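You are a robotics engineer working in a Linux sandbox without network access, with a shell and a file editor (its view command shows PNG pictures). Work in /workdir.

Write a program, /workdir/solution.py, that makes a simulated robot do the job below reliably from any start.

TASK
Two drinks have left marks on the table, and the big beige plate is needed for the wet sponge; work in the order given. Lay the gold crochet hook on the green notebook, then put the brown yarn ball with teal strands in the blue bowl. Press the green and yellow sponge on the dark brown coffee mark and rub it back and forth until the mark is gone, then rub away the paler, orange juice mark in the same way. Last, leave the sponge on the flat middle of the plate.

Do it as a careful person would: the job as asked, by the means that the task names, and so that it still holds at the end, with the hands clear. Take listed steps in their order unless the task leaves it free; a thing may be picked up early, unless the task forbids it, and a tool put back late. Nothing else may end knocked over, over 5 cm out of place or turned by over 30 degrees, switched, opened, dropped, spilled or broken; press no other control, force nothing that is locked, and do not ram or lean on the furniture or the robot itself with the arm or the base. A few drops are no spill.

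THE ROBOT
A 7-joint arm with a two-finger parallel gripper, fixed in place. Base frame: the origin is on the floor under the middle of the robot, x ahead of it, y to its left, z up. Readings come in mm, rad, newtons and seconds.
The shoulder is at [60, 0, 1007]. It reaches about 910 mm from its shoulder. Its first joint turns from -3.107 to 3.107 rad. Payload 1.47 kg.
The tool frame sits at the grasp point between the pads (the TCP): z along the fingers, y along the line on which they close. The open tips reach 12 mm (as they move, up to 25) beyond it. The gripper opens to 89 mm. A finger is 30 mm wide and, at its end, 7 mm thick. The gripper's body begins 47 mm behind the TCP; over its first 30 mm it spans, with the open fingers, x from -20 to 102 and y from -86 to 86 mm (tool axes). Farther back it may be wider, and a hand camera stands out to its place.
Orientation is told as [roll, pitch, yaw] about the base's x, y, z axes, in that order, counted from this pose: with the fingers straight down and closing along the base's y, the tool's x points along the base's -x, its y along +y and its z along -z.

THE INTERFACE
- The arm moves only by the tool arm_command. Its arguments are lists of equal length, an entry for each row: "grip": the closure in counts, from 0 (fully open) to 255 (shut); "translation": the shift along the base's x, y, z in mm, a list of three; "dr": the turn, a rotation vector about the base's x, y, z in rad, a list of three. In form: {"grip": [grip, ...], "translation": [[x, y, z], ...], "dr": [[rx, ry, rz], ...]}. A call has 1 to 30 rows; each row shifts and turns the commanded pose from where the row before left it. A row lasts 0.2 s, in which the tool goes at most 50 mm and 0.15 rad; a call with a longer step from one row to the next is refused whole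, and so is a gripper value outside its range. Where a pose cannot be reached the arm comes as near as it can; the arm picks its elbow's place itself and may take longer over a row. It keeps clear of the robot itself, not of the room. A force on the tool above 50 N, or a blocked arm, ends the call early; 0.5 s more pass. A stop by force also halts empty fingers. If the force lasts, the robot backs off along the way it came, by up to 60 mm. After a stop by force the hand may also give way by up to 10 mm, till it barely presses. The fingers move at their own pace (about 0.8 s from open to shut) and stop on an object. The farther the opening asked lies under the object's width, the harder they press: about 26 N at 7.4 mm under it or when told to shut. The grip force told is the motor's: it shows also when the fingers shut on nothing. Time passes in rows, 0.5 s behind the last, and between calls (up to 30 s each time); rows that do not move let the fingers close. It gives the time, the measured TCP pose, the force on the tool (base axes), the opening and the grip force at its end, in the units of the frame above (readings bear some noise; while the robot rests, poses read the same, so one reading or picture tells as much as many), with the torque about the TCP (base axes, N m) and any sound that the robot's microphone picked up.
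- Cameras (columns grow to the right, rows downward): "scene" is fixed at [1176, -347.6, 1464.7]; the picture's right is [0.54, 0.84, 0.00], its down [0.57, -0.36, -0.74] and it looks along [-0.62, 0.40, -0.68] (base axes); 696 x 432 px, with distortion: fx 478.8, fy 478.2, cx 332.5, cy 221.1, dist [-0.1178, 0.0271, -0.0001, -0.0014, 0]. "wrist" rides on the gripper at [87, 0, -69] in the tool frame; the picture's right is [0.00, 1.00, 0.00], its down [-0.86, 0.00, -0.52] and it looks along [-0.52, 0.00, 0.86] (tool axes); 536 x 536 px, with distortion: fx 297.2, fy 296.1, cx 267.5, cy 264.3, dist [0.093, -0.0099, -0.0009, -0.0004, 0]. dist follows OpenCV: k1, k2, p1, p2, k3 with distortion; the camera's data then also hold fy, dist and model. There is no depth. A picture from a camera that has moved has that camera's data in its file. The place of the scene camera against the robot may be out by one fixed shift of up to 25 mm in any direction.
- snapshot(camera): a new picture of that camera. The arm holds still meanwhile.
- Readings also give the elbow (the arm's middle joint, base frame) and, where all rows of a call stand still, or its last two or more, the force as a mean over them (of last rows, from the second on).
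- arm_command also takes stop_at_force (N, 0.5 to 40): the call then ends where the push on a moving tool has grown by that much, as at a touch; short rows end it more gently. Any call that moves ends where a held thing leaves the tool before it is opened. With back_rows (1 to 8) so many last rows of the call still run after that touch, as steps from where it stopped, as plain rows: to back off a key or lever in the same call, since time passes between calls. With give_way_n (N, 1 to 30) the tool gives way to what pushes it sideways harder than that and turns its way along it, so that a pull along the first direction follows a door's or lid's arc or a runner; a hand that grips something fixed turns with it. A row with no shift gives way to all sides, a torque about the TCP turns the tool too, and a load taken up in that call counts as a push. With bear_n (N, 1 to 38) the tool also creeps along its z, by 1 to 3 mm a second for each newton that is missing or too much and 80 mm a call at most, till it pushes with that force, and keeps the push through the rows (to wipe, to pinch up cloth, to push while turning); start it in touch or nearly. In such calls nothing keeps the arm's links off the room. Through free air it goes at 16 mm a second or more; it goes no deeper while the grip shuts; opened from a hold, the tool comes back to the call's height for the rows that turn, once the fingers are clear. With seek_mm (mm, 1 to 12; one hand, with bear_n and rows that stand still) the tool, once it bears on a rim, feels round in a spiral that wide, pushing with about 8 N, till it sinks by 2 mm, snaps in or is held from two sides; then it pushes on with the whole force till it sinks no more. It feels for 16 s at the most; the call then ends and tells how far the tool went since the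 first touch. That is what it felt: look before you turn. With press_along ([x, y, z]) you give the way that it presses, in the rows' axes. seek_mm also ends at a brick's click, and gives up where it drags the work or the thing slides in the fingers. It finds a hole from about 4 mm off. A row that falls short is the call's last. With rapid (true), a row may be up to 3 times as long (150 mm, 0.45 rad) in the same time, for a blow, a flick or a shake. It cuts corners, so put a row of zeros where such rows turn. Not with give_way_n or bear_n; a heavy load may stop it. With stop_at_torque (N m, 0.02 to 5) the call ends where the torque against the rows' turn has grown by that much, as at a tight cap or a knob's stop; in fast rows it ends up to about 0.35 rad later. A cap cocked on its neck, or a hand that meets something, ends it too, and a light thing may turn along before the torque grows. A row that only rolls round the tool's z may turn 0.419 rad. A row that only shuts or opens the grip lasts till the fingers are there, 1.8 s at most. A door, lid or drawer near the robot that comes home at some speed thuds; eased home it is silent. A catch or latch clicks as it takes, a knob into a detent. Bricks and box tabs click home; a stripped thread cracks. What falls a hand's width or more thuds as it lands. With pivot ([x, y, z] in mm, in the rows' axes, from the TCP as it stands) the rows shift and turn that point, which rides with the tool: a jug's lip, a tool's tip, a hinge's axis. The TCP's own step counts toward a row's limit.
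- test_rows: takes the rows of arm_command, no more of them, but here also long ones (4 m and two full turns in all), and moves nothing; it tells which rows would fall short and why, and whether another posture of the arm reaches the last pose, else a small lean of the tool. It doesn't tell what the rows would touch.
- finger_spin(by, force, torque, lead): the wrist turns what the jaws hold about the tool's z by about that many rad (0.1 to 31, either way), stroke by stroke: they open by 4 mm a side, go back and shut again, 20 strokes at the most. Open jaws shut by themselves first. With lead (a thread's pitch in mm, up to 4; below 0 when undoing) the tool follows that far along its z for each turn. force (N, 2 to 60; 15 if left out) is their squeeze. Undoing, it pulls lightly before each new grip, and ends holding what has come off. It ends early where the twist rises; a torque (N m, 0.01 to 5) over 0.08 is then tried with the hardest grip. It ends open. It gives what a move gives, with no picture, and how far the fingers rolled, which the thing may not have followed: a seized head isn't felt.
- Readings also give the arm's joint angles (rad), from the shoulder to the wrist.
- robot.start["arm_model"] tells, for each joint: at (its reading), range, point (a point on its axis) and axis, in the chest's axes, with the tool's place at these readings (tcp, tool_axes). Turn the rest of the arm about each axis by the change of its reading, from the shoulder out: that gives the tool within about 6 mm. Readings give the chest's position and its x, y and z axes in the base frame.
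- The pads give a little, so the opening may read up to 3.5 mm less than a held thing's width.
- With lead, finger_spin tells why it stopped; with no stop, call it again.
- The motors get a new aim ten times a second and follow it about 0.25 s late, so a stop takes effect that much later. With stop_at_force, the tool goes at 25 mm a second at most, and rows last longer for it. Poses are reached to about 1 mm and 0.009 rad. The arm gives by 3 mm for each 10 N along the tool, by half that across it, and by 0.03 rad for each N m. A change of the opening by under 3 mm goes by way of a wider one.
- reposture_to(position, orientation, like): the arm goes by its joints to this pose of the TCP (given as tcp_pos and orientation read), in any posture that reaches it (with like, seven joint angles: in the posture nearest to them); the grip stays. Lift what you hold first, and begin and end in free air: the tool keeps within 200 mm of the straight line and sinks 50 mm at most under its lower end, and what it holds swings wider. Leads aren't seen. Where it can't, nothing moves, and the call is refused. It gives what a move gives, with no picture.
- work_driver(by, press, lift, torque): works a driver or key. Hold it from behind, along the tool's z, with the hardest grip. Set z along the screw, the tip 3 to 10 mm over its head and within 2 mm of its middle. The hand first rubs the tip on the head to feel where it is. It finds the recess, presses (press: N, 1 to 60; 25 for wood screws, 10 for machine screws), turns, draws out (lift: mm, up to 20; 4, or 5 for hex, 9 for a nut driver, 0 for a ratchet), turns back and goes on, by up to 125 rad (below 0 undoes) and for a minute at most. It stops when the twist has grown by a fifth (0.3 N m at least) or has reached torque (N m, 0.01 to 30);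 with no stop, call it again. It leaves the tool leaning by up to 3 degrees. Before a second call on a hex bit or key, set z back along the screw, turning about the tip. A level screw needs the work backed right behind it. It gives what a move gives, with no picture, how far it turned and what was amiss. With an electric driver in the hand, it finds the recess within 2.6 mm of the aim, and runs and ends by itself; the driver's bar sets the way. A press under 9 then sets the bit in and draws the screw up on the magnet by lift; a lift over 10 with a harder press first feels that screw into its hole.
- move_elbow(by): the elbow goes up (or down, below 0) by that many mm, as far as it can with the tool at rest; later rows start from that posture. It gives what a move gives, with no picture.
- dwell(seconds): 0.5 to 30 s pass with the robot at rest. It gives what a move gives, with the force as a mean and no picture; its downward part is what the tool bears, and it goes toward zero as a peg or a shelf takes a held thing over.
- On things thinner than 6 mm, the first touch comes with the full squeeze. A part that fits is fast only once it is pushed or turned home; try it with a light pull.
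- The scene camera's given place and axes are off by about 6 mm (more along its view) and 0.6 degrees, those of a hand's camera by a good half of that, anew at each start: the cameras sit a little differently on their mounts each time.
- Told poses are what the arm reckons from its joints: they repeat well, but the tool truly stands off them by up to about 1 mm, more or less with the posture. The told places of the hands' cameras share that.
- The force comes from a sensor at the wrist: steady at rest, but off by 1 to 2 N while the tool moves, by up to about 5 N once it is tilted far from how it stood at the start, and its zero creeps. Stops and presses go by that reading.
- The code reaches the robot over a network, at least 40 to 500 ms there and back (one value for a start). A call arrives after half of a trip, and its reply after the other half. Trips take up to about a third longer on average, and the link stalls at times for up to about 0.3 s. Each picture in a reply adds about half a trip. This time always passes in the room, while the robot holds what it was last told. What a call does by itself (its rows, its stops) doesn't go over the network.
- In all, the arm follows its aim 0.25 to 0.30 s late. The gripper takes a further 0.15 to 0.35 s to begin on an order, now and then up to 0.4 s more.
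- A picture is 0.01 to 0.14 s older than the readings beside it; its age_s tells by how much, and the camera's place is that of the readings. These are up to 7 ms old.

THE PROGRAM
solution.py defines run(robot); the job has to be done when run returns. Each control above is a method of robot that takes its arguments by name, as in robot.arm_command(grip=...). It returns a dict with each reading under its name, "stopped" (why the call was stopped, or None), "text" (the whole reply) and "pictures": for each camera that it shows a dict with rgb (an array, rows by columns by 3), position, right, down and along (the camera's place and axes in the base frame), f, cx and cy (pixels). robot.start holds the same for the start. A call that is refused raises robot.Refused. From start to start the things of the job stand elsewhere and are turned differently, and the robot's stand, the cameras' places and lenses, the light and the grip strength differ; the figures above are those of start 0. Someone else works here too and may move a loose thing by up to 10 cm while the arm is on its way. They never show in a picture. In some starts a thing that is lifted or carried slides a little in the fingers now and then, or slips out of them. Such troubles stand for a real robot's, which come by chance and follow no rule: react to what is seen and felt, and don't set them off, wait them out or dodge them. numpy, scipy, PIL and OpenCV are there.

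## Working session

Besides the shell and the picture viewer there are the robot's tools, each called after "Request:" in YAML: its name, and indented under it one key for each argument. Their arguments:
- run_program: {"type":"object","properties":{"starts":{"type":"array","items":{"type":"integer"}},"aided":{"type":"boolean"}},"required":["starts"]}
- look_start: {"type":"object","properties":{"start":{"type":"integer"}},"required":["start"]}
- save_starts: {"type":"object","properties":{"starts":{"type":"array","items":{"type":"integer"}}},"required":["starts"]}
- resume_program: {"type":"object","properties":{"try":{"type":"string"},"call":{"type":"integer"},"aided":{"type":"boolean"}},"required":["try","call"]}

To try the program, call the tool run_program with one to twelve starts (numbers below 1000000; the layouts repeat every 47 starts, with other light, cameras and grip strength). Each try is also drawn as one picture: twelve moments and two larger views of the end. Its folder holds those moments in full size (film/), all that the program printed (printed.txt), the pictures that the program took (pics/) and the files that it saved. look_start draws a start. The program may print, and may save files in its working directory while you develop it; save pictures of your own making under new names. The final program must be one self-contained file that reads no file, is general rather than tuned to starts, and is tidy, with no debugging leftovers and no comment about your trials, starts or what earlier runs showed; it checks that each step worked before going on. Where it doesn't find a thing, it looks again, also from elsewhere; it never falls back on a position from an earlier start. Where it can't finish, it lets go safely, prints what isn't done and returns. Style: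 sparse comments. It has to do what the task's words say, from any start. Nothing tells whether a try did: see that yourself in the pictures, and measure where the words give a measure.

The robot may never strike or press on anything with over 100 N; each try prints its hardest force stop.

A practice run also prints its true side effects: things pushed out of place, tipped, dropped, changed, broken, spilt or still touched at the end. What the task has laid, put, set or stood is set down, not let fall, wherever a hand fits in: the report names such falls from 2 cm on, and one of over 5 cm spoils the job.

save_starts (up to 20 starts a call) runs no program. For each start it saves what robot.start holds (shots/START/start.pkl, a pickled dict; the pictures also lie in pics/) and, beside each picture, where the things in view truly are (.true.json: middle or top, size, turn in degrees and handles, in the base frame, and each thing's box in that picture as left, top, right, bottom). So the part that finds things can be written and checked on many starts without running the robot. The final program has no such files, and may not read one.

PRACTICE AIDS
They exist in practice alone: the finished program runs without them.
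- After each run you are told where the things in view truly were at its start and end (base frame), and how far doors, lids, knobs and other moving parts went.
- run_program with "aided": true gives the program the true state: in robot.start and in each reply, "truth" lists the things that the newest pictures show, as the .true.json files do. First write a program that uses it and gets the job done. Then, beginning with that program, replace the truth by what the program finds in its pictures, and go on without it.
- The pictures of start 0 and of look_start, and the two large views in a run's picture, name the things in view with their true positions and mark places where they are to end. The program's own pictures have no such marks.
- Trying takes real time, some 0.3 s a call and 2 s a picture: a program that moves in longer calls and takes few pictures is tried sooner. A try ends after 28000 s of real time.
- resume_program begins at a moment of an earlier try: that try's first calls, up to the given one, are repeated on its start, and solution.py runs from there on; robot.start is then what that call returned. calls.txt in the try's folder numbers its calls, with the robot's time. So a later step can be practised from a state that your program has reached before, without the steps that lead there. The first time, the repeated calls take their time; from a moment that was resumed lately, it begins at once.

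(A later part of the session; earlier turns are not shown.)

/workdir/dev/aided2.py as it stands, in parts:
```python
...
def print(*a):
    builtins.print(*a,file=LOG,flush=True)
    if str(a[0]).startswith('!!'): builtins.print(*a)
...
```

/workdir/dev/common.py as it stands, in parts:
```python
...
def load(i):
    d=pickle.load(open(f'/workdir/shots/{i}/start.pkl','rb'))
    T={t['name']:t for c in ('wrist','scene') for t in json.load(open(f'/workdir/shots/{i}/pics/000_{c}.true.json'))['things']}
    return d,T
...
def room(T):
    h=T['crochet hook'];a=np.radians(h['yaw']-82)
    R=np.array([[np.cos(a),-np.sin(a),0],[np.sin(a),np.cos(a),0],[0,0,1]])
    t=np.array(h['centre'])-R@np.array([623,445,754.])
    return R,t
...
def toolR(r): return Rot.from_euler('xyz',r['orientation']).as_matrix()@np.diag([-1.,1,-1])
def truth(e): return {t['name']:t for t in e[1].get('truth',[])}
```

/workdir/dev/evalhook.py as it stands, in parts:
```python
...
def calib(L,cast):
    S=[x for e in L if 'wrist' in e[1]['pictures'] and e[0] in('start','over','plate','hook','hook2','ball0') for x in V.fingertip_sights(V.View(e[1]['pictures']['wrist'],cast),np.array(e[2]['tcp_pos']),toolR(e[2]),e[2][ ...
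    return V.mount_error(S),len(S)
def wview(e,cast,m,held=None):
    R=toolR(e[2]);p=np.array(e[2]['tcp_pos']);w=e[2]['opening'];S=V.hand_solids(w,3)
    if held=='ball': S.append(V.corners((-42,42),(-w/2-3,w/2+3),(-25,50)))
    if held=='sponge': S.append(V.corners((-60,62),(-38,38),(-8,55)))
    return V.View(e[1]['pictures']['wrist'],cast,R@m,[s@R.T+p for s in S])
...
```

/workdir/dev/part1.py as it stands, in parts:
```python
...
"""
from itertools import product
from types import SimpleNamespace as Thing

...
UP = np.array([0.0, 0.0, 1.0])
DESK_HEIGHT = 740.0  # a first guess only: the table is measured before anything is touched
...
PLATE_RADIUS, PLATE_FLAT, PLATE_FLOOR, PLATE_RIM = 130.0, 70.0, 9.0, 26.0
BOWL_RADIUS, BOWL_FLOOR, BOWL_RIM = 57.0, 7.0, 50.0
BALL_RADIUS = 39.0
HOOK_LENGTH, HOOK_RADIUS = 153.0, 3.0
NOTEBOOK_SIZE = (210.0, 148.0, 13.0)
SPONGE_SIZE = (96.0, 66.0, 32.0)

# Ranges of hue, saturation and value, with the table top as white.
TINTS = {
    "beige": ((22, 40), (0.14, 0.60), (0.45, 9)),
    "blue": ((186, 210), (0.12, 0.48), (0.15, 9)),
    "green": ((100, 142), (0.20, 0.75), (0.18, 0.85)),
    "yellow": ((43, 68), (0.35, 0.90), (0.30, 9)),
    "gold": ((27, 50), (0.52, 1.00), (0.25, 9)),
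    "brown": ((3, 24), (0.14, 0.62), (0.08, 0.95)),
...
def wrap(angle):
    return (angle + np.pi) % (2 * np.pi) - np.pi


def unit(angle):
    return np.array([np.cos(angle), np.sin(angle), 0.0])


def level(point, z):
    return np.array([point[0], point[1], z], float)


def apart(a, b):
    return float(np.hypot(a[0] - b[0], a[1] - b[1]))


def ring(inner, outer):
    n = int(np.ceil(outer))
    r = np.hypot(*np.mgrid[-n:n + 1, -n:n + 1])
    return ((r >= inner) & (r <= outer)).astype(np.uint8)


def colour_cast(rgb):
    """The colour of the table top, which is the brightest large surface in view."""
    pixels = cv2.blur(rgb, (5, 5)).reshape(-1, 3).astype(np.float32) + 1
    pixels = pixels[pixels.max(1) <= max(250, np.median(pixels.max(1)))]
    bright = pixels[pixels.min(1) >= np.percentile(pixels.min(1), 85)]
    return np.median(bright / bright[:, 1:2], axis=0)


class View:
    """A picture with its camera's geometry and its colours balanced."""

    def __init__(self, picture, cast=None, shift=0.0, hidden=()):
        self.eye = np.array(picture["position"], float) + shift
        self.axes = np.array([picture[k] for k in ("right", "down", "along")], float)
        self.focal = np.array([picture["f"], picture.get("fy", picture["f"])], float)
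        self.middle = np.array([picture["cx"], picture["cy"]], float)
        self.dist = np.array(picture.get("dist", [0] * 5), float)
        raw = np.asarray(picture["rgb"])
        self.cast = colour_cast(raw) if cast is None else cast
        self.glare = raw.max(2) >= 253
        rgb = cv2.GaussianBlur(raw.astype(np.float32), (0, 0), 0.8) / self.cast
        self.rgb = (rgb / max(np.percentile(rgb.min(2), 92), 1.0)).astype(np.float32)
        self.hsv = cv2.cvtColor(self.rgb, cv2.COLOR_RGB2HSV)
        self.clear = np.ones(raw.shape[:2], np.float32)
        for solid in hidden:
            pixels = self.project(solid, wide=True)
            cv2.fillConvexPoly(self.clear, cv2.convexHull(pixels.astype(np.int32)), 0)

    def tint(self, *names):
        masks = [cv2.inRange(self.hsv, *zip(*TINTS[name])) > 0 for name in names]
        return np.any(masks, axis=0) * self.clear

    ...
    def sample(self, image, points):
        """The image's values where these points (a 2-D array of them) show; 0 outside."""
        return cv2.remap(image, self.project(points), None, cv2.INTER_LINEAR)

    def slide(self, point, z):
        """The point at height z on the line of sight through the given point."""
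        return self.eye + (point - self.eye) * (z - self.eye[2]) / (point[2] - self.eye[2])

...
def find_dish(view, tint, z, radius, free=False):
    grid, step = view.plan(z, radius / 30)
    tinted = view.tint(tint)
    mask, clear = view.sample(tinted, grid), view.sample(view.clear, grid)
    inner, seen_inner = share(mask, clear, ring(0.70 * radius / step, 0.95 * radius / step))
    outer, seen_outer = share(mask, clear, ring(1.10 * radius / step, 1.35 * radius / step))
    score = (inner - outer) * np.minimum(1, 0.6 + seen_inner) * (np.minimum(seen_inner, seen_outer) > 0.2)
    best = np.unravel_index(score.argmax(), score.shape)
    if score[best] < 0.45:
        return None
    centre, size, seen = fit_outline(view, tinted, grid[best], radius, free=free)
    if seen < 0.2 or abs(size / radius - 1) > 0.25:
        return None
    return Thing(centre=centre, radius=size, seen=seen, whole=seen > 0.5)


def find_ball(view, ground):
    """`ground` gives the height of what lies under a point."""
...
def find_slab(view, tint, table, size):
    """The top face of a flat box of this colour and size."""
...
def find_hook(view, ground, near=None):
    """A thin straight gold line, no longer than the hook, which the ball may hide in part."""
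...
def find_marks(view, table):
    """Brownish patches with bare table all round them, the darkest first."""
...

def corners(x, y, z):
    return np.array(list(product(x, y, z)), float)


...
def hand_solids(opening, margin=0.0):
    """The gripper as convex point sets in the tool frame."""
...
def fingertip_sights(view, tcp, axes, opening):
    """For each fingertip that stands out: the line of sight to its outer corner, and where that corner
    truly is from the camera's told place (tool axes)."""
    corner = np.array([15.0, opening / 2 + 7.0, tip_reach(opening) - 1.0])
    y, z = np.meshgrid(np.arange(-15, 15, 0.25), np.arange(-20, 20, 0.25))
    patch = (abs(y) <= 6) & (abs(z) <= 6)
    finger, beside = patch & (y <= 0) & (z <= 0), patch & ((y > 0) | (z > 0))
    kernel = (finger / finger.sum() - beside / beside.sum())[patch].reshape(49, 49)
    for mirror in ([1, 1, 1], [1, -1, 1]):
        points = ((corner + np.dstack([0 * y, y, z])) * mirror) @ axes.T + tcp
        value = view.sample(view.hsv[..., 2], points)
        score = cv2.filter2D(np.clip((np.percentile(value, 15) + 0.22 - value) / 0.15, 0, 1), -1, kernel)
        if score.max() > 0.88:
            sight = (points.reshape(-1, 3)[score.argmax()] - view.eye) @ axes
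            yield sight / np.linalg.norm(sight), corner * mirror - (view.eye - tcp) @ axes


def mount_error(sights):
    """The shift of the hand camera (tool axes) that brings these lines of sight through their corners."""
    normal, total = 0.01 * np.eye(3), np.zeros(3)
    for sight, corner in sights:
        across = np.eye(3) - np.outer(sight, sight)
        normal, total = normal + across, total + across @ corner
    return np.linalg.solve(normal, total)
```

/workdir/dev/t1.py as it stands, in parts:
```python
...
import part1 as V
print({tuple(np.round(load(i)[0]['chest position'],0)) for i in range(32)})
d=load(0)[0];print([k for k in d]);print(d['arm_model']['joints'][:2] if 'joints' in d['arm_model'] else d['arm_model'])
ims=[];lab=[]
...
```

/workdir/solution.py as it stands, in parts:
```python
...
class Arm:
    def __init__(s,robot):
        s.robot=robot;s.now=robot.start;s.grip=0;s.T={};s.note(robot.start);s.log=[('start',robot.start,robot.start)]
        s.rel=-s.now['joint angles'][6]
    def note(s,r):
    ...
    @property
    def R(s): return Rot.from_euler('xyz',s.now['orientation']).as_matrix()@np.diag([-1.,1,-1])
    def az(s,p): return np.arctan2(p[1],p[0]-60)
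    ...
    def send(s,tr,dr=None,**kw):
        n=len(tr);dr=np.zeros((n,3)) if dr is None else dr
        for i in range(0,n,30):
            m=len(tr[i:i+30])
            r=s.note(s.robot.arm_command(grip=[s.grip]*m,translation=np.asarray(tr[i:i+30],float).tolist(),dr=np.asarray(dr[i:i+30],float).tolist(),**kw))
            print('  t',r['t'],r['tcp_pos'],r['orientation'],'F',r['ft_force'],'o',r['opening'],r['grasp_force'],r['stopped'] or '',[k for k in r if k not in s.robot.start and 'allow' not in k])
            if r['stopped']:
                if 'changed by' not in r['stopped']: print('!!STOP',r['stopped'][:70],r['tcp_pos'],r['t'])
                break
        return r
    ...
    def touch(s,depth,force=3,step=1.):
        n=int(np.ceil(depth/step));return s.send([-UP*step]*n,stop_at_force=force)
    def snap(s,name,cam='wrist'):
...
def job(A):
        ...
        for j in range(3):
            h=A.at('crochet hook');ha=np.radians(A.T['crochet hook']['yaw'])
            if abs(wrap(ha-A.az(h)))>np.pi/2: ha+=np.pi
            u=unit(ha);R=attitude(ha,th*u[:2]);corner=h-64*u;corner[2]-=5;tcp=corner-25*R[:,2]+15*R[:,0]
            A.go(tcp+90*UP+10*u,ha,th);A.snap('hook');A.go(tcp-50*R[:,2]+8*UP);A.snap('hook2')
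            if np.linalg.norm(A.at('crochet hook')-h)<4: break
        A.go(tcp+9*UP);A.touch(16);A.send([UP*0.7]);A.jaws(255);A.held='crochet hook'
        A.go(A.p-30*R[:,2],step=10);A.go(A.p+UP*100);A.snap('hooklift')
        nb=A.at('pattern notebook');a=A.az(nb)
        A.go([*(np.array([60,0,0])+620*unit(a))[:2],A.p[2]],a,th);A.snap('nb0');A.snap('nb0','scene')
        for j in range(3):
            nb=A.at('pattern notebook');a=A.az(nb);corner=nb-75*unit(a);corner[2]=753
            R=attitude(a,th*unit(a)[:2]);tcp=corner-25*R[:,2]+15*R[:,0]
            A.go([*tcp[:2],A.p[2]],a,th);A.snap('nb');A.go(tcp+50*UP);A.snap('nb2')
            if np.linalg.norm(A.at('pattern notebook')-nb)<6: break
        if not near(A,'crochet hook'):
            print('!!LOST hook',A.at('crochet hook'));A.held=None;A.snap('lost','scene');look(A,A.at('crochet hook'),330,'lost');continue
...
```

View /workdir/viz/a.png

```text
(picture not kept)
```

```bash
cd /workdir && python - <<'EOF'
s=open('dev/part1.py').read()
s=s.replace("np.meshgrid(np.arange(-20, 20, 0.25), np.arange(-26, 26, 0.25))","np.meshgrid(np.arange(-15, 15, 0.25), np.arange(-20, 20, 0.25))")
s=s.replace("patch = (abs(y) <= 4) & (abs(z) <= 7)","patch = (abs(y) <= 6) & (abs(z) <= 6)").replace("reshape(57, 33)","reshape(49, 49)")
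open('dev/part1.py','w').write(s)
EOF
cat > dev/t2.py <<'EOF'
import sys;sys.path.insert(0,'dev')
from evalhook import *
np.set_printoptions(precision=1,suppress=True,linewidth=200)
for f in sorted(glob.glob('runs/00[78]*/log.pkl')):
    L=pickle.load(open(f,'rb'))
    cast=V.colour_cast([e for e in L if e[0]=='plate'][0][1]['pictures']['wrist']['rgb'])
    S=[(e[0],x) for e in L if 'wrist' in e[1]['pictures'] and (e[2]['opening']>80 or e[0] in('hook','hook2','hookdone')) for x in V.fingertip_sights(V.View(e[1]['pictures']['wrist'],cast),np.array(e[2]['tcp_pos']),toolR(e[2]),e[2]['opening'])]
    m=V.mount_error([x for n,x in S]);r=np.array([np.linalg.norm(np.cross(x[0],x[1]-m)) for n,x in S])
    print(f[9:-8],len(S),m,V.mount_error([x for n,x in S if n in('over','plate')]),sum(n in('over','plate') for n,x in S),'res %.1f %.1f'%(np.median(r),r.max()),S[r.argmax()][0])
EOF
python dev/t2.py
```

```text
start2 22 [-1.8 -0.6  5. ] [ 0.4 -2.3  2. ] 2 res 0.9 14.0 start
start3 27 [ 1.1  1.6 -1.7] [ 1.   2.3 -1.7] 4 res 0.9 12.5 hookdone
start5 7 [ 1.6 -0.7  3.9] [ 2.8 -0.5  3.1] 1 res 0.7 0.9 balldone
start6 22 [-3.1 -1.6  5.2] [-2.9 -1.7  4.9] 3 res 0.6 1.8 start
start12 27 [-2.5  1.2  0.7] [-2.2  1.2 -0.4] 3 res 0.9 13.6 hook
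start14 26 [-4.9  0.9  2.5] [-4.8  0.3  1.8] 3 res 0.8 13.1 hook
start16 20 [ 5.   0.6 -3.2] [ 3.7  1.3 -2.1] 3 res 0.5 1.4 start
start19 8 [-0.8 -0.7  5.5] [ 2.  -1.7  3.1] 1 res 0.3 1.1 start
start21 27 [ 3.1 -2.7 -3.6] [ 3.  -3.6 -4.7] 3 res 1.0 12.6 hook
start22 14 [-1.1 -2.3  7. ] [ 1.5 -3.9  4.4] 1 res 0.4 1.3 start
start23 24 [-1.2  2.6  5. ] [-1.3  2.7  4.8] 2 res 0.6 1.4 end
start8 24 [ 2.2 -0.4 -1.9] [ 2.3 -0.7 -1.8] 4 res 0.6 2.1 start
```

```bash
cd /workdir && python - <<'EOF'
s=open('dev/part1.py').read()
s=s.replace("""        value = view.sample(view.hsv[..., 2], points)
        score = cv2.filter2D(np.clip((np.percentile(value, 15) + 0.22 - value) / 0.15, 0, 1), -1, kernel)
""","""        score = cv2.filter2D(np.clip((0.42 - view.sample(view.hsv[..., 2], points)) / 0.1, 0, 1), -1, kernel)
""").replace("score.max() > 0.88","score.max() > 0.9")
a=s.index('def mount_error')
s=s[:a]+'''def mount_error(sights):
    """The shift of the hand camera (tool axes) that brings these lines of sight through their corners."""
    shift = np.zeros(3)
    for scale in (6, 4, 2, 2, 2):
        normal, total = 0.01 * np.eye(3), np.zeros(3)
        for sight, corner in sights:
            across = np.eye(3) - np.outer(sight, sight)
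            weight = 1 / (1 + np.sum((across @ (corner - shift)) ** 2) / scale ** 2)
            normal, total = normal + weight * across, total + weight * across @ corner
        shift = np.linalg.solve(normal, total)
    return shift
'''
open('dev/part1.py','w').write(s)
EOF
python dev/t2.py
```

```text
start2 27 [-0.6 -1.3  3.2] [ 0.3 -2.2  1.9] 2 res 0.4 1.3 start
start3 28 [ 0.9  2.  -2.2] [ 0.9  2.4 -1.7] 4 res 0.6 1.5 start
start5 26 [ 2.5 -0.5  3.7] [ 2.6 -0.1  3.7] 3 res 0.5 1.8 ball
start6 24 [-3.1 -1.6  5.1] [-2.9 -1.7  4.8] 3 res 0.6 1.6 start
start12 25 [-2.5  1.  -0.2] [-2.4  1.  -0.3] 3 res 0.5 1.7 hook
start14 25 [-5.1  0.6  1.8] [-4.9  0.3  1.7] 3 res 0.5 1.5 start
start16 25 [ 5.4  0.6 -3.3] [ 4.1  1.5 -2.1] 3 res 0.5 1.6 plate
start19 24 [-0.1 -0.5  5.8] [-0.3  0.   6.1] 3 res 0.4 2.0 ball
start21 27 [ 2.9 -3.2 -4.6] [ 3.  -3.6 -4.9] 3 res 0.5 13.7 hook
start22 32 [-0.6 -2.4  6.8] [-0.4 -2.5  6.5] 3 res 0.4 1.9 end
start23 31 [-1.   2.7  4.9] [-1.   3.1  4.8] 3 res 0.4 1.5 start
start8 33 [ 2.3 -0.6 -1.8] [ 2.  -0.6 -1.8] 4 res 0.7 2.3 start
```

```bash
cd /workdir && python - <<'EOF'
s=open('dev/part1.py').read()
s=s.replace("from itertools import product\n","from contextlib import suppress\nfrom itertools import product\n")
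s=s.replace("def __init__(self, picture, cast=None, shift=0.0, hidden=()):","def __init__(self, picture, cast=None, shift=0.0, hidden=()):")
s=s.replace("self.glare = raw.max(2) >= 253","self.glare = (raw.max(2) >= 253).astype(np.float32)")
s=s.replace("return Thing(centre=centre, radius=size, seen=seen, whole=seen > 0.5)\n\n\ndef find_ball","return Thing(centre=centre, radius=size, seen=seen, whole=seen > 0.35)\n\n\ndef find_ball")
s=s.replace('''def corners(x, y, z):''','''def residue(view, mark):
    """The square millimetres on and round a mark that are still warmer in colour than the bare table."""
    x, y = np.mgrid[-75:75, -75:75]
    grid = mark.centre + np.dstack([x, y, 0 * x])
    region = np.zeros(x.shape, np.uint8)
    region[tuple(np.clip(mark.points - grid[0, 0], 0, 149)[:, :2].astype(int).T)] = 1
    region = cv2.dilate(region, ring(0, 15)) > 0
    usable = view.tint("pale", "stain") * (1 - view.glare)
    usable = cv2.erode((view.sample(usable, grid) > 0.5).astype(np.uint8), ring(0, 2)) > 0
    red, green, blue = cv2.GaussianBlur(view.sample(view.rgb, grid), (0, 0), 1.2).transpose(2, 0, 1)
    warmth = (red - blue) / (green + 0.05)
    bare = warmth[usable & ~region]
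    return grid[usable & region & (warmth > max(np.median(bare) if len(bare) else 0, 0) + 0.03)]


def clutter(view, points, *harmless):
    """The share of these points that show something other than bare table or the named tints."""
    visible = view.sample(view.clear, points[None]).sum()
    return (visible - view.sample(view.tint("pale", *harmless), points[None]).sum()) / len(points)


def corners(x, y, z):''')
open('dev/part1.py','w').write(s)
EOF
cat > dev/part2.py <<'EOF'


class Trouble(Exception):
    """A step has gone wrong and has to be tried afresh."""


def attitude(heading, lean):
    """Tool axes with the hand camera towards `heading` and the fingers leaning by the level vector `lean`."""
    turn = Rotation.from_rotvec(np.cross(lean, UP)) * Rotation.from_rotvec(heading * UP)
    return turn.as_matrix() @ np.diag([1.0, -1.0, -1.0])


def footprint(centre, heading, along, across):
    """Level points at these distances along and across a heading."""
    return centre + corners(along, across, (0,)) @ np.array([unit(heading), unit(heading + np.pi / 2), UP])


def inset(slab, size, point):
    """How far a point lies inside the outline of a slab."""
    arm = point - slab.centre
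    return min(size[0] / 2 - abs(arm @ unit(slab.angle)), size[1] / 2 - abs(arm @ unit(slab.angle + np.pi / 2)))


class Pose:
    """A place of the TCP, with the fingers tilted forward along the heading."""

    def __init__(self, tcp, heading, tilt):
        self.tcp, self.heading, self.tilt = np.array(tcp, float), heading, tilt
        self.axes = attitude(heading, tilt * unit(heading))

    def moved(self, shift):
        return Pose(self.tcp + shift, self.heading, self.tilt)

    def back(self, distance):
        return self.moved(-distance * self.axes[:, 2])


class Arm:
    def __init__(self, robot):
        self.robot, self.state, self.closure, self.load = robot, robot.start, 0, None
        self.shoulder = np.add(robot.start["chest position"], robot.start["arm_model"]["point"][1])

    @property
    def tcp(self):
        return np.array(self.state["tcp_pos"], float)

    @property
    def axes(self):
        return Rotation.from_euler("xyz", self.state["orientation"]).as_matrix() @ np.diag([-1.0, 1.0, -1.0])

    def bearing(self, point):
        return np.arctan2(point[1] - self.shoulder[1], point[0] - self.shoulder[0])

    def stance(self):
        """The present heading, counted on the turn that the last joint is in, and the lean."""
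        fingers = self.axes[:, 2]
        lean = level(fingers, 0) / np.sinc(np.arccos(np.clip(-fingers[2], -1, 1)) / np.pi)
        front = Rotation.from_rotvec(np.cross(UP, lean)).apply(self.axes[:, 0])
        rough = self.bearing(self.tcp) - self.state["joint angles"][6]
        return rough + wrap(np.arctan2(front[1], front[0]) - rough), lean

    def overreach(self, pose):
        """By how much the wrist's middle would be too far from the shoulder."""
        fingers = pose.axes[:, 2]
        flange = pose.tcp - 247 * fingers - self.shoulder
        outward = flange - (flange @ fingers) * fingers
        return np.linalg.norm(flange - 76 * outward / np.linalg.norm(outward)) - 635

    def effort(self, pose):
        """A cost for choosing among poses: a wrist turned aside and a stretched arm count against them."""
        return 6 * wrap(pose.heading - self.bearing(pose.tcp)) ** 2 + 10 * max(0, self.overreach(pose))

    def within_reach(self, pose):
        while self.overreach(pose) > 0:
            pose = pose.moved(-5 * unit(self.bearing(pose.tcp)))
        return pose

    def gripping(self):
        return self.state["grasp_force"] > 3 and self.state["opening"] > 2.5

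    def send(self, shifts, turns=None, **options):
        """Runs these rows and returns why they were stopped, if they were."""
        shifts = np.array(shifts, float)
        turns = np.zeros_like(shifts) if turns is None else np.array(turns)
        for first in range(0, len(shifts), 30):
            rows = slice(first, first + 30)
            self.state = self.robot.arm_command(grip=[self.closure] * len(shifts[rows]), dr=turns[rows].tolist(),
                                                translation=shifts[rows].tolist(), **options)
            if self.load and not self.gripping():
                name, self.load = self.load.name, None
                raise Trouble(f"the {name} has slipped out of the fingers")
            if self.state["stopped"]:
                return self.state["stopped"]
        return None

    def feel_towards(self, pose, step, force=None):
        """Goes straight towards the pose and tells whether a touch ended the way."""
        bearing = self.bearing(pose.tcp)
        for _ in range(5):
            heading, lean = self.stance()
            way = pose.tcp - self.tcp
            turn, swing = bearing + wrap(pose.heading - bearing) - heading, pose.tilt * unit(pose.heading) - lean
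            rows = int(np.ceil(max(1, np.linalg.norm(way) / step, (abs(turn) + np.linalg.norm(swing)) / 0.14)))
            stages = [attitude(heading + turn * k, lean + swing * k) for k in np.linspace(0, 1, rows + 1)]
            turns = [Rotation.from_matrix(b @ a.T).as_rotvec() for a, b in zip(stages, stages[1:])]
            stopped = self.send([way / rows] * rows, turns, **({"stop_at_force": force} if force else {}))
            if stopped and "left the tool" in stopped:
                self.send(np.zeros((2, 3)))  # a soft load that only settles in the grip also ends a call
            elif stopped or np.linalg.norm(pose.tcp - self.tcp) < 5:
                return bool(stopped)
        raise Trouble("the arm does not get to its goal")

    def move(self, pose, step=35.0, force=None):
        if self.feel_towards(pose, step, force):
            raise Trouble("the hand has met something on its way")

    def shift(self, way, step=12.0):
        """Moves without turning."""
        goal = self.tcp + way
        for _ in range(3):
            rows = int(np.ceil(max(1, np.linalg.norm(goal - self.tcp) / step)))
            stopped = self.send([(goal - self.tcp) / rows] * rows)
            if not stopped:
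                return
        raise Trouble("the hand is caught")

    def aim_jaws(self, opening):
        """Sets the opening that the following rows ask for."""
        self.closure = int(round(np.interp(opening, [0, 18.6, 88.9], [255, 200, 0])))

    def jaws(self, opening):
        self.aim_jaws(opening)
        self.send(np.zeros((1, 3)))

    def grip(self, opening, load):
        self.jaws(opening)
        self.send(np.zeros((2, 3)))
        if not self.gripping():
            raise Trouble(f"the fingers have missed the {load.name}")
        self.load = load

    def release(self, opening):
        self.load = None
        self.jaws(opening)


class Eyes:
    """Looks for things and keeps the latest sighting of each."""

    def __init__(self, robot, arm):
        self.robot, self.arm = robot, arm
        self.table, self.seen = DESK_HEIGHT, {}
        self.cast, self.sights = None, []

    def ground(self, point):
        """The height of the surface at this point."""
        plate, bowl, notebook = (self.seen.get(name) for name in SUPPORTS)
        if point is None:
            return self.table
        if plate and apart(point, plate.centre) < PLATE_RADIUS:
            return self.table + np.interp(apart(point, plate.centre), [PLATE_FLAT, PLATE_RADIUS],
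                                          [PLATE_FLOOR, PLATE_RIM])
        if bowl and apart(point, bowl.centre) < BOWL_RADIUS:
            return self.table + BOWL_FLOOR
        if notebook and inset(notebook, NOTEBOOK_SIZE, point) > 0:
            return self.table + NOTEBOOK_SIZE[2]
        return self.table

    def find(self, name, view):
        last = self.seen[name].centre if name in self.seen else None
        if name == "plate":
            return find_dish(view, "beige", self.table + PLATE_RIM, PLATE_RADIUS)
        if name == "bowl":
            return find_dish(view, "blue", self.table + BOWL_RIM, BOWL_RADIUS)
        if name == "notebook":
            return find_slab(view, "green", self.table, NOTEBOOK_SIZE)
        if name == "ball":
            return find_ball(view, self.ground)
        if name == "hook":
            return find_hook(view, self.ground, last)
        if name == "marks":
            marks = find_marks(view, self.table)
            return Thing(centre=np.mean([mark.centre for mark in marks], 0), marks=marks,
                         whole=len(marks) == 2) if marks else None
        sponge = (find_slab(view, "green", self.ground(last), SPONGE_SIZE)
                  or find_slab(view, "yellow", self.ground(last), SPONGE_SIZE))
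        if sponge:
            sponge.centre = view.slide(sponge.centre, self.ground(sponge.centre) + SPONGE_SIZE[2])
        return sponge

    def overview(self):
        return View(self.robot.snapshot(camera="scene")["pictures"]["scene"])

    def picture(self):
        """A view from the hand; each one with empty fingers in it improves the camera's place."""
        picture = self.robot.snapshot(camera="wrist")["pictures"]["wrist"]
        tcp, axes, opening, load = self.arm.tcp, self.arm.axes, self.arm.state["opening"], self.arm.load
        if self.cast is None:
            self.cast = colour_cast(np.asarray(picture["rgb"]))
        if not load:
            self.sights += fingertip_sights(View(picture, self.cast), tcp, axes, opening)
        solids = hand_solids(opening, 3) + (load.solids if load else [])
        return View(picture, self.cast, axes @ mount_error(self.sights), [solid @ axes.T + tcp for solid in solids])


class Job:
    def __init__(self, robot):
        self.robot, self.arm = robot, Arm(robot)
        self.eyes = Eyes(robot, self.arm)
        self.seen = self.eyes.seen
        self.view, self.dirty = None, []

    # Getting about and looking

    def travel(self, pose):
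        """Up, across and down, high enough on long ways to clear what stands on the table."""
        arm = self.arm
        low = apart(arm.tcp, pose.tcp) < 140 or (arm.load and arm.load.name != "hook")
        top = max(pose.tcp[2], self.eyes.table + (135 if low else 190))
        if arm.tcp[2] < top - 25:
            heading, lean = arm.stance()
            arm.move(arm.within_reach(Pose(level(arm.tcp, top), heading, lean @ unit(heading))), 25)
        arm.move(arm.within_reach(pose.moved((top - pose.tcp[2]) * UP)))
        if np.linalg.norm(arm.tcp - pose.tcp) > 3:
            arm.move(pose, 25)

    def heading_for(self, point):
        """Outward, but turned so that the wrist trails over the plate's side, which is free of tall things."""
        bearing = self.arm.bearing(point)
        aside = wrap(bearing - self.arm.bearing(self.seen["plate"].centre)) if "plate" in self.seen else 0
        return bearing + np.sign(aside) * np.interp(abs(aside), [0.45, 0.75], [0, 0.5])

    def look(self, point, height=295, lead=0.15):
        """A view straight down from this height, with the point `lead` times the height ahead of the camera."""
        heading = self.heading_for(point)
        tcp = level(point, self.eyes.table + height - 103) - (41 + lead * height) * unit(heading)
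        if not self.arm.load:
            self.arm.aim_jaws(89)
        self.travel(self.arm.within_reach(Pose(tcp, heading, LOOK_TILT)))
        self.view = self.eyes.picture()
        return self.view

    def places(self, name):
        """Where to look for a thing: where it was, where the scene camera shows it, then all round."""
        if name in self.seen:
            yield self.seen[name].centre
        thing = self.eyes.find(name, self.eyes.overview())
        if thing:
            yield thing.centre
        known = [thing.centre for thing in self.seen.values()]
        if known:
            middle = np.mean(known, 0)
            yield middle
            yield from (middle + 0.8 * (point - middle) for point in known)

    def locate(self, name):
        dish = name in ("plate", "bowl")
        height = 255 if name == "bowl" or (dish and self.arm.load) else 295
        for place in self.places(name):
            for _ in range(3):
                view = self.look(place, height, 0.3 if dish else 0.15)
                self.note_supports(view)
                thing = self.eyes.find(name, view)
                if thing is None:
                    break
                if thing.whole and apart(thing.centre, place) < 60:
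                    self.seen[name] = thing
                    return thing
                place = thing.centre
        raise Trouble(f"the {name} cannot be found")

    def note_supports(self, view):
        for name in SUPPORTS:
            thing = self.eyes.find(name, view)
            if thing and thing.whole:
                self.seen[name] = thing

    def survey(self):
        """Finds everything roughly, then measures the table's height and the two marks from close by."""
        arm, eyes = self.arm, self.eyes
        scene = eyes.overview()
        for name in SUPPORTS + ("sponge", "marks", "ball"):
            thing = eyes.find(name, scene)
            if thing:
                self.seen[name] = thing
        near = [self.seen[name].centre for name in ("plate", "sponge") if name in self.seen]
        hub = np.mean(near, 0) if near else scene.slide(scene.eye + scene.axes[2], eyes.table)
        # The hand is turned only once it is out in the open.
        clear = level(hub, max(arm.tcp[2], eyes.table + 260)) - 130 * unit(arm.bearing(hub))
        arm.move(Pose(clear, arm.stance()[0] + wrap(arm.bearing(clear) - arm.bearing(arm.tcp)), 0))
        self.look(hub + 100 * unit(arm.bearing(hub)), 380)
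        for _ in range(3):
            plate = self.locate("plate")
            rim = find_dish(self.view, "beige", plate.centre[2], PLATE_RADIUS, free=True)
            if rim and rim.seen > 0.6:
                error = (self.view.eye[2] - rim.centre[2]) * (1 - PLATE_RADIUS / rim.radius)
                eyes.table += error
                if abs(error) < 4:
                    break
        else:
            raise Trouble("the table's height cannot be measured")
        self.seen["hook"] = eyes.find("hook", self.view) or plate
        self.dirty = self.locate("marks").marks
        for mark, name in zip(self.dirty, ("coffee", "juice")):
            mark.name, mark.rounds = name, 0

    # Picking up and setting down

    def close_in(self, name, pose, opening):
        """Brings the open fingers along their length to the pose, checking that the thing stays where it was."""
        if self.arm.overreach(pose) > 8:
            raise Trouble(f"the {name} is out of reach")
        self.arm.aim_jaws(opening)
        for distance, go in ((115, self.travel), (65, self.arm.move)):
            go(pose.back(distance))
            thing = self.eyes.find(name, self.eyes.picture())
            if thing is None:
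                raise Trouble(f"the {name} is no longer there")
            change = level(thing.centre - self.seen[name].centre, 0)
            turn = wrap(2 * (getattr(thing, "angle", 0) - getattr(self.seen[name], "angle", 0))) / 2
            if np.linalg.norm(change) > (8 if thing.whole else 35) or (thing.whole and abs(turn) > 0.12):
                self.seen[name] = thing
                raise Trouble(f"the {name} has moved")
            if thing.whole:
                self.seen[name], pose = thing, pose.moved(change)
        self.arm.move(pose, 5, 5)
        return pose

    def pose_over(self, point, support, heading, tilt=None):
        """The pose in which the load's middle rests at this point on a surface of this height."""
        load = self.arm.load
        return Pose(level(point, support + load.drop) - load.ahead * unit(heading), heading, tilt or load.origin.tilt)

    def set_down(self, pose, force):
        """Lowers the load until it is felt to rest."""
        arm = self.arm
        self.travel(arm.within_reach(pose.moved(60 * UP)))
        touched = (arm.feel_towards(pose.moved(9 * UP), 5, 4) or arm.feel_towards(pose.moved(-11 * UP), 1, force))
        if not touched or arm.tcp[2] > pose.tcp[2] + 22:
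            raise Trouble(f"the {arm.load.name} does not come to rest where it should")

    def back_out(self):
        self.arm.shift(-45 * self.arm.axes[:, 2] + 10 * UP)

    def put_back(self):
        """Sets the load down where it was picked up."""
        load = self.arm.load
        self.travel(self.arm.within_reach(load.origin.moved(70 * UP)))
        if not self.arm.feel_towards(load.origin.moved(15 * UP), 5, 4):
            self.arm.feel_towards(load.origin.moved(-10 * UP), 1, 3)
        self.arm.release(load.opening)
        self.back_out()

    # The hook

    def hook_grasp(self, hook):
        """By an end, with the lower corners of the tilted fingers: that keeps clear of the ball and adds reach."""
        ball, options = self.eyes.find("ball", self.view), []
        boxes = [(solid.min(0), solid.max(0)) for solid in hand_solids(HOOK_OPENING)]
        for flip, skew, ahead in product((0, np.pi), np.arange(-0.9, 1, 0.3), (64, 50, 35, 20, 0)):
            spot = hook.centre - ahead * unit(hook.angle + flip)
            spot[2] = max(self.eyes.ground(spot + 15 * unit(k * np.pi / 2)) for k in range(4))
            pose = Pose(spot + HOOK_DROP * UP, hook.angle + flip + skew, LOOK_TILT)
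            cost = self.arm.effort(pose) + 25 * abs(skew) + 0.15 * (64 - ahead)
            cost += 60 * clutter(self.view, footprint(spot, pose.heading, range(-30, 21, 5), (-22, -14, 14, 22)),
                                 "beige", "green")
            if ball:
                local = (ball.centre - pose.tcp) @ pose.axes
                gap = min(np.linalg.norm(local - np.clip(local, *box)) for box in boxes) - BALL_RADIUS
                cost += 2 * max(0, 6 - gap)
            options.append((cost, pose, ahead))
        return min(options, key=lambda option: option[0])[1:]

    def pick_hook(self, pose, ahead):
        arm = self.arm
        pose = self.close_in("hook", pose.moved(9 * UP), HOOK_OPENING).moved(-9 * UP)
        if not arm.feel_towards(pose.moved(-15 * UP), 1, 3):
            raise Trouble("nothing is felt under the hook")
        arm.shift(0.7 * UP)
        arm.grip(0, Thing(name="hook", origin=pose, opening=HOOK_OPENING, ahead=ahead, drop=HOOK_DROP, solids=[]))
        if arm.state["opening"] > 11:
            arm.load = None
            raise Trouble("the fingers hold something other than the hook")
        arm.shift(-30 * arm.axes[:, 2], 10)

    def hook_rest(self, notebook):
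        """The pose within reach that leaves the hook's ends farthest inside the notebook's edges."""
        bearing, options = self.arm.bearing(notebook.centre), []
        for turn, short in product(np.arange(-0.8, 0.81, 0.1), range(0, 61, 4)):
            middle, half = notebook.centre - short * unit(bearing), HOOK_LENGTH / 2 * unit(bearing + turn)
            pose = self.pose_over(middle, notebook.centre[2], bearing + turn)
            margin = min(inset(notebook, NOTEBOOK_SIZE, middle + k * half) for k in (-1, 1))
            options.append((self.arm.effort(pose) + 0.1 * short - min(margin, 25), pose))
        return min(options, key=lambda option: option[0])[1]

    def hook_is_laid(self):
        notebook = self.locate("notebook")
        hook = self.eyes.find("hook", self.view)
        if hook:
            self.seen["hook"] = hook
        return bool(hook and hook.whole and inset(notebook, NOTEBOOK_SIZE, hook.centre) > 20
                    and min(inset(notebook, NOTEBOOK_SIZE, end) for end in hook.ends) > -15)

    def lay_hook(self):
        arm = self.arm
        if not arm.load:
            pose, ahead = self.hook_grasp(self.locate("hook"))
            if arm.overreach(pose) > 8 and self.hook_is_laid():
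                return
            self.pick_hook(pose, ahead)
        self.set_down(self.hook_rest(self.locate("notebook")), 3)
        arm.shift(0.7 * UP)
        arm.release(HOOK_OPENING)
        self.back_out()
        if not self.hook_is_laid():
            raise Trouble("the hook does not lie on the notebook")

    # The ball

    def pick_ball(self):
        arm, ball, options = self.arm, self.locate("ball"), []
        for turn, tilt in product(np.arange(-1.6, 1.7, 0.2), (0.3, 0.55)):
            pose = Pose(ball.centre, self.heading_for(ball.centre) + turn, tilt).back(8)
            fingers = footprint(ball.centre, pose.heading, range(-25, 21, 5), (-64, -57, -50, 50, 57, 64))
            options.append((arm.effort(pose) + 10 * tilt + 100 * clutter(self.view, fingers, "beige", "green"), pose))
        pose = self.close_in("ball", min(options, key=lambda option: option[0])[1], 89)
        squeezed = np.array([46 * np.cos(a) * np.array([1, 0, 0]) + [0, y, 14 + 46 * np.sin(a)]
                             for a in np.linspace(0, 2 * np.pi, 16) for y in (-24, 24)])
        arm.grip(35, Thing(name="ball", origin=pose, opening=89, ahead=5, drop=54, solids=[squeezed]))
        arm.shift(20 * UP, 6)

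    def ball_is_in_bowl(self):
        bowl = self.locate("bowl")
        ball = self.eyes.find("ball", self.view)
        if ball:
            self.seen["ball"] = ball
        return bool(ball and apart(ball.centre, bowl.centre) < 22)

    def put_ball(self):
        arm = self.arm
        if not arm.load:
            self.pick_ball()
        bowl = self.locate("bowl")
        self.set_down(self.pose_over(bowl.centre, self.eyes.table + BOWL_FLOOR, self.heading_for(bowl.centre), 0.4), 2)
        # Opened fully this deep, the fingers would wedge in the bowl.
        arm.release(68)
        arm.aim_jaws(82)
        arm.send([4 * UP] * 3 + [0 * UP] * 2)
        self.back_out()
        if not self.ball_is_in_bowl():
            raise Trouble("the ball is not in the bowl")

    # The sponge

    def pick_sponge(self):
        arm, sponge, options = self.arm, self.locate("sponge"), []
        for flip, ahead, tilt in product((0, np.pi), (3, -10, 16), (0.25, 0.45)):
            heading = sponge.angle + flip
            pose = Pose(sponge.centre + UP - ahead * unit(heading), heading, tilt)
            fingers = footprint(pose.tcp - 15 * UP, heading, range(-20, 21, 5), (-60, -53, -46, 46, 53, 60))
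            options.append((arm.effort(pose) + 30 * tilt + 0.5 * abs(ahead - 3)
                            + 100 * clutter(self.view, fingers, "beige", "stain", "yellow"), pose, ahead))
        _, pose, ahead = min(options, key=lambda option: option[0])
        pose = self.close_in("sponge", pose, 89)
        top = footprint(ahead * unit(pose.heading), pose.heading, (-53, 53), (-38, 38))
        solid = np.r_[top + 4 * UP, top - 42 * UP] @ pose.axes
        arm.grip(24, Thing(name="sponge", origin=pose, opening=89, ahead=ahead, drop=43, solids=[solid]))
        arm.shift(30 * UP, 10)

    def plan_rubbing(self, mark, view):
        """Chooses the heading whose strokes sweep the least besides bare table and the mark itself."""
        options = []
        for heading in self.arm.bearing(mark.centre) + np.arange(-1.0, 1.01, 0.1):
            across = abs((mark.points - mark.centre) @ unit(heading + np.pi / 2)).max()
            lane = np.clip(across - 13, 8, 24)
            swept = footprint(mark.centre, heading, range(-76, 77, 4), np.linspace(-lane - 40, lane + 40, 30))
            swept = swept[np.linalg.norm(swept - mark.centre, axis=1) > 45]
            cost = 1000 * clutter(view, swept, "green", "yellow") + self.arm.effort(Pose(mark.centre, heading, 0.25))
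            options.append((cost, heading, lane))
        _, mark.heading, mark.lane = min(options)

    def rub_away(self, mark):
        arm, aim = self.arm, mark.centre
        lanes = mark.lane * np.array([0, 0, 0, 1, 1, 1, 1, 0, 0, -1, -1, -1, -1, 0])
        turning = [20 * (-1) ** k * unit(mark.heading) + lane * unit(mark.heading + np.pi / 2)
                   for k, lane in enumerate(lanes)]
        strokes = np.repeat(np.diff([0 * UP] + turning + [0 * UP], axis=0) / 2, 2, axis=0)
        while True:
            # The last of the film is too faint for the camera, hence a least number of rounds.
            if mark.rounds >= 4:
                pose = self.pose_over(mark.centre, self.eyes.table, mark.heading)
                self.travel(pose.moved(95 * UP - 85 * unit(mark.heading)))
                left = residue(self.eyes.picture(), mark)
                if len(left) < 10:
                    return
                if mark.rounds >= 12:
                    print(f"The table may still be tinted where the {mark.name} mark was.")
                    return
                aim = mark.centre + np.clip(left.mean(0) - mark.centre, -12, 12)
            self.set_down(self.pose_over(aim, self.eyes.table, mark.heading), 2)
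            if arm.send(strokes, bear_n=RUB_FORCE):
                raise Trouble("the rubbing was cut short")
            mark.rounds += 1
            arm.shift(25 * UP)

    def wipe_marks(self):
        if not self.arm.load:
            view = self.look(self.seen["marks"].centre, 320)
            for mark in self.dirty:
                self.plan_rubbing(mark, view)
            self.pick_sponge()
        while self.dirty:
            self.rub_away(self.dirty[0])
            self.dirty.pop(0)

    def sponge_is_on_plate(self):
        plate = self.locate("plate")
        self.seen["sponge"] = plate
        sponge = self.eyes.find("sponge", self.view)
        if sponge:
            self.seen["sponge"] = sponge
        return bool(sponge and sponge.whole and apart(sponge.centre, plate.centre) < 14)

    def leave_sponge(self):
        arm = self.arm
        if not arm.load:
            self.pick_sponge()
        plate = self.locate("plate")
        self.set_down(self.pose_over(plate.centre, self.eyes.table + PLATE_FLOOR, arm.bearing(plate.centre)), 2)
        arm.release(89)
        self.back_out()
        if not self.sponge_is_on_plate():
            raise Trouble("the sponge is not in the middle of the plate")

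    # The whole job

    def review(self):
        for holds, redo in ((self.ball_is_in_bowl, self.put_ball), (self.hook_is_laid, self.lay_hook),
                            (self.sponge_is_on_plate, self.leave_sponge)):
            if not holds():
                self.persist(redo)

    def persist(self, step):
        """Tries a step until it works; a load that twice got nowhere is set down and gripped anew."""
        arm = self.arm
        for attempt in range(ATTEMPTS):
            try:
                return step()
            except (Trouble, self.robot.Refused) as trouble:
                print(f"Trying again: {trouble}.")
                last = trouble
            with suppress(Trouble, self.robot.Refused):
                if not arm.load and arm.gripping():
                    arm.jaws(arm.state["opening"] + 15)
                if arm.tcp[2] < self.eyes.table + 120:
                    self.back_out()
                if arm.load and (attempt % 2 or attempt == ATTEMPTS - 1):
                    self.put_back()
        raise Trouble(last)


def run(robot):
    job = Job(robot)
    steps = [("find the things", job.survey), ("lay the hook on the notebook", job.lay_hook),
             ("put the ball in the bowl", job.put_ball), ("rub the marks away", job.wipe_marks),
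             ("leave the sponge on the plate", job.leave_sponge), ("check the result", job.review)]
    for index, (_, step) in enumerate(steps):
        try:
            job.persist(step)
        except Trouble as trouble:
            print(f"Stopped, as {trouble}. Not done: {', '.join(text for text, _ in steps[index:])}.")
            return
    print("Done.")
EOF
python - <<'EOF'
s=open('/workdir/dev/part1.py').read()
s=s.replace("""SPONGE_SIZE = (96.0, 66.0, 32.0)
""","""SPONGE_SIZE = (96.0, 66.0, 32.0)
SUPPORTS = ("plate", "bowl", "notebook")

LOOK_TILT = 0.54  # the hand camera then looks straight down
HOOK_OPENING = 22.0
HOOK_DROP = 29.0  # from the TCP down to the fingers' lowest corner at that tilt
RUB_FORCE = 8.0
ATTEMPTS = 8
""")
open('/workdir/dev/part1.py','w').write(s)
EOF
cat > dev/debug.py <<'EOF'


import pickle as _pickle, builtins as _b
_T = open("trace.txt", "w"); _LOG = []
def _t(*a): _b.print(*a, file=_T, flush=True)
np.set_printoptions(precision=1, suppress=True, linewidth=200)
_run, _find, _pic, _res, _send = run, Eyes.find, Eyes.picture, residue, Arm.send
_NOW = [0]
def print(*a): _b.print(_NOW[0], *a); _t("!!", *a)
def _find2(self, name, view):
    r = _find(self, name, view)
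    if r is not None or name not in SUPPORTS:
        _t("   find", name, r and {k: (np.round(v, 2) if k != "marks" else len(v)) for k, v in vars(r).items() if k not in ("ends",)})
    return r
def _pic2(self):
    v = _pic(self)
    _LOG.append(dict(view=v, state={k: x for k, x in self.arm.state.items() if k != "pictures"}, table=self.table, seen=dict(self.seen), load=self.arm.load and self.arm.load.name))
    _t("PIC", len(_LOG) - 1, "mount", mount_error(self.sights), len(self.sights), "table %.1f" % self.table)
    return v
def residue(view, mark):
    r = _res(view, mark); _t("   residue", mark.name, mark.rounds, len(r)); return r
def _send2(self, shifts, turns=None, **o):
    try: return _send(self, shifts, turns, **o)
    finally:
        r = self.state; _NOW[0] = r["t"]
        _t(" t", r["t"], len(shifts), o or "", r["tcp_pos"], r["orientation"], "F", r["ft_force"], "o", r["opening"], r["grasp_force"], (r["stopped"] or "")[:60])
Eyes.find, Eyes.picture, Arm.send = _find2, _pic2, _send2
def run(robot):
    try: _run(robot)
    finally:
        out = []
        for e in _LOG:
            v = e.pop("view")
            e["picture"] = dict(rgb=(np.clip(v.raw, 0, 255)).astype(np.uint8), position=v.eye, right=v.axes[0], down=v.axes[1], along=v.axes[2], f=v.focal[0], fy=v.focal[1], cx=v.middle[0], cy=v.middle[1], dist=v.dist)
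            e["cast"], e["clear"] = v.cast, v.clear > 0
            out.append(e)
        _pickle.dump(out, open("log.pkl", "wb"))
_init = View.__init__
def _init2(self, picture, *a, **k):
    _init(self, picture, *a, **k); self.raw = np.asarray(picture["rgb"])
View.__init__ = _init2
EOF
cat > dev/build.sh <<'EOF'
#!/bin/bash
cd /workdir; cat dev/part1.py dev/part2.py > solution.py; cp solution.py dev/sol.py
for x in "$@"; do cat dev/$x.py >> solution.py; done
python -m pyflakes dev/sol.py 2>/dev/null; python -c "import ast;ast.parse(open('solution.py').read())"; awk 'length>120{print FILENAME": "FNR" long"}' dev/sol.py; wc -l dev/sol.py
EOF
chmod +x dev/build.sh; dev/build.sh debug
cat > dev/t5.py <<'EOF'
import sys;sys.path.insert(0,'dev')
from evalhook import *
import sol
for f in sorted(glob.glob('runs/00[78]*/log.pkl')):
    L=pickle.load(open(f,'rb'))
    cast=V.colour_cast([e for e in L if e[0]=='over' and 'wrist' in e[1]['pictures']][0][1]['pictures']['wrist']['rgb']);m,n=calib(L,cast)
    v0=wview([e for e in L if e[0]=='marks'][0],cast,m);M=V.find_marks(v0,740)
    E=[e for e in L if e[0]=='mark'];J=sol.Job.__new__(sol.Job);J.arm=sol.Arm(sol.Thing(start=L[0][1]));R,t=room(truth(L[0]))
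    for k in M: J.plan_rubbing(k,v0)
    print(f[9:-8],[len(V.residue(wview(e,cast,m),M[k*2//len(E)])) for k,e in enumerate(E)],[(round(np.degrees(k.heading-np.arctan2(R[1,0],R[0,0]))),round(k.lane)) for k in M])
EOF
python dev/t5.py
```

```text
932 dev/sol.py
start2 [2375, 2953, 966, 1957, 23, 10] [(2, 13), (15, 10)]
start3 [2401, 2829, 181, 1859, 24, 23] [(2, 12), (14, 10)]
start5 [2537, 2852, 676, 1870, 51, 35] [(3, 12), (14, 10)]
start6 [1993, 2653, 39, 1784, 0, 0] [(1, 11), (14, 10)]
start12 [2410, 2791, 45, 0, 0, 1926, 0, 0, 0, 0] [(2, 12), (15, 10)]
start14 [2370, 2859, 340, 0, 0, 1995, 0, 0, 0, 0] [(1, 12), (14, 10)]
start16 [2094, 2723, 677, 28, 17, 1922, 0, 2, 0, 9] [(2, 12), (14, 9)]
start19 [2350, 2872, 1105, 15, 10, 1969, 0, 0, 0, 0] [(1, 11), (14, 10)]
start21 [2450, 2751, 694, 14, 21, 1962, 0, 4, 14, 2] [(3, 12), (14, 9)]
start22 [2054, 2825, 753, 2, 2, 1998, 0, 0, 0, 0] [(2, 12), (14, 9)]
start23 [2087, 2789, 392, 26, 12, 1825, 1, 3, 0, 1] [(5, 12), (12, 10)]
start8 [2182, 2828, 915, 19, 12, 1969, 0, 3, 0, 0] [(2, 13), (14, 10)]
```

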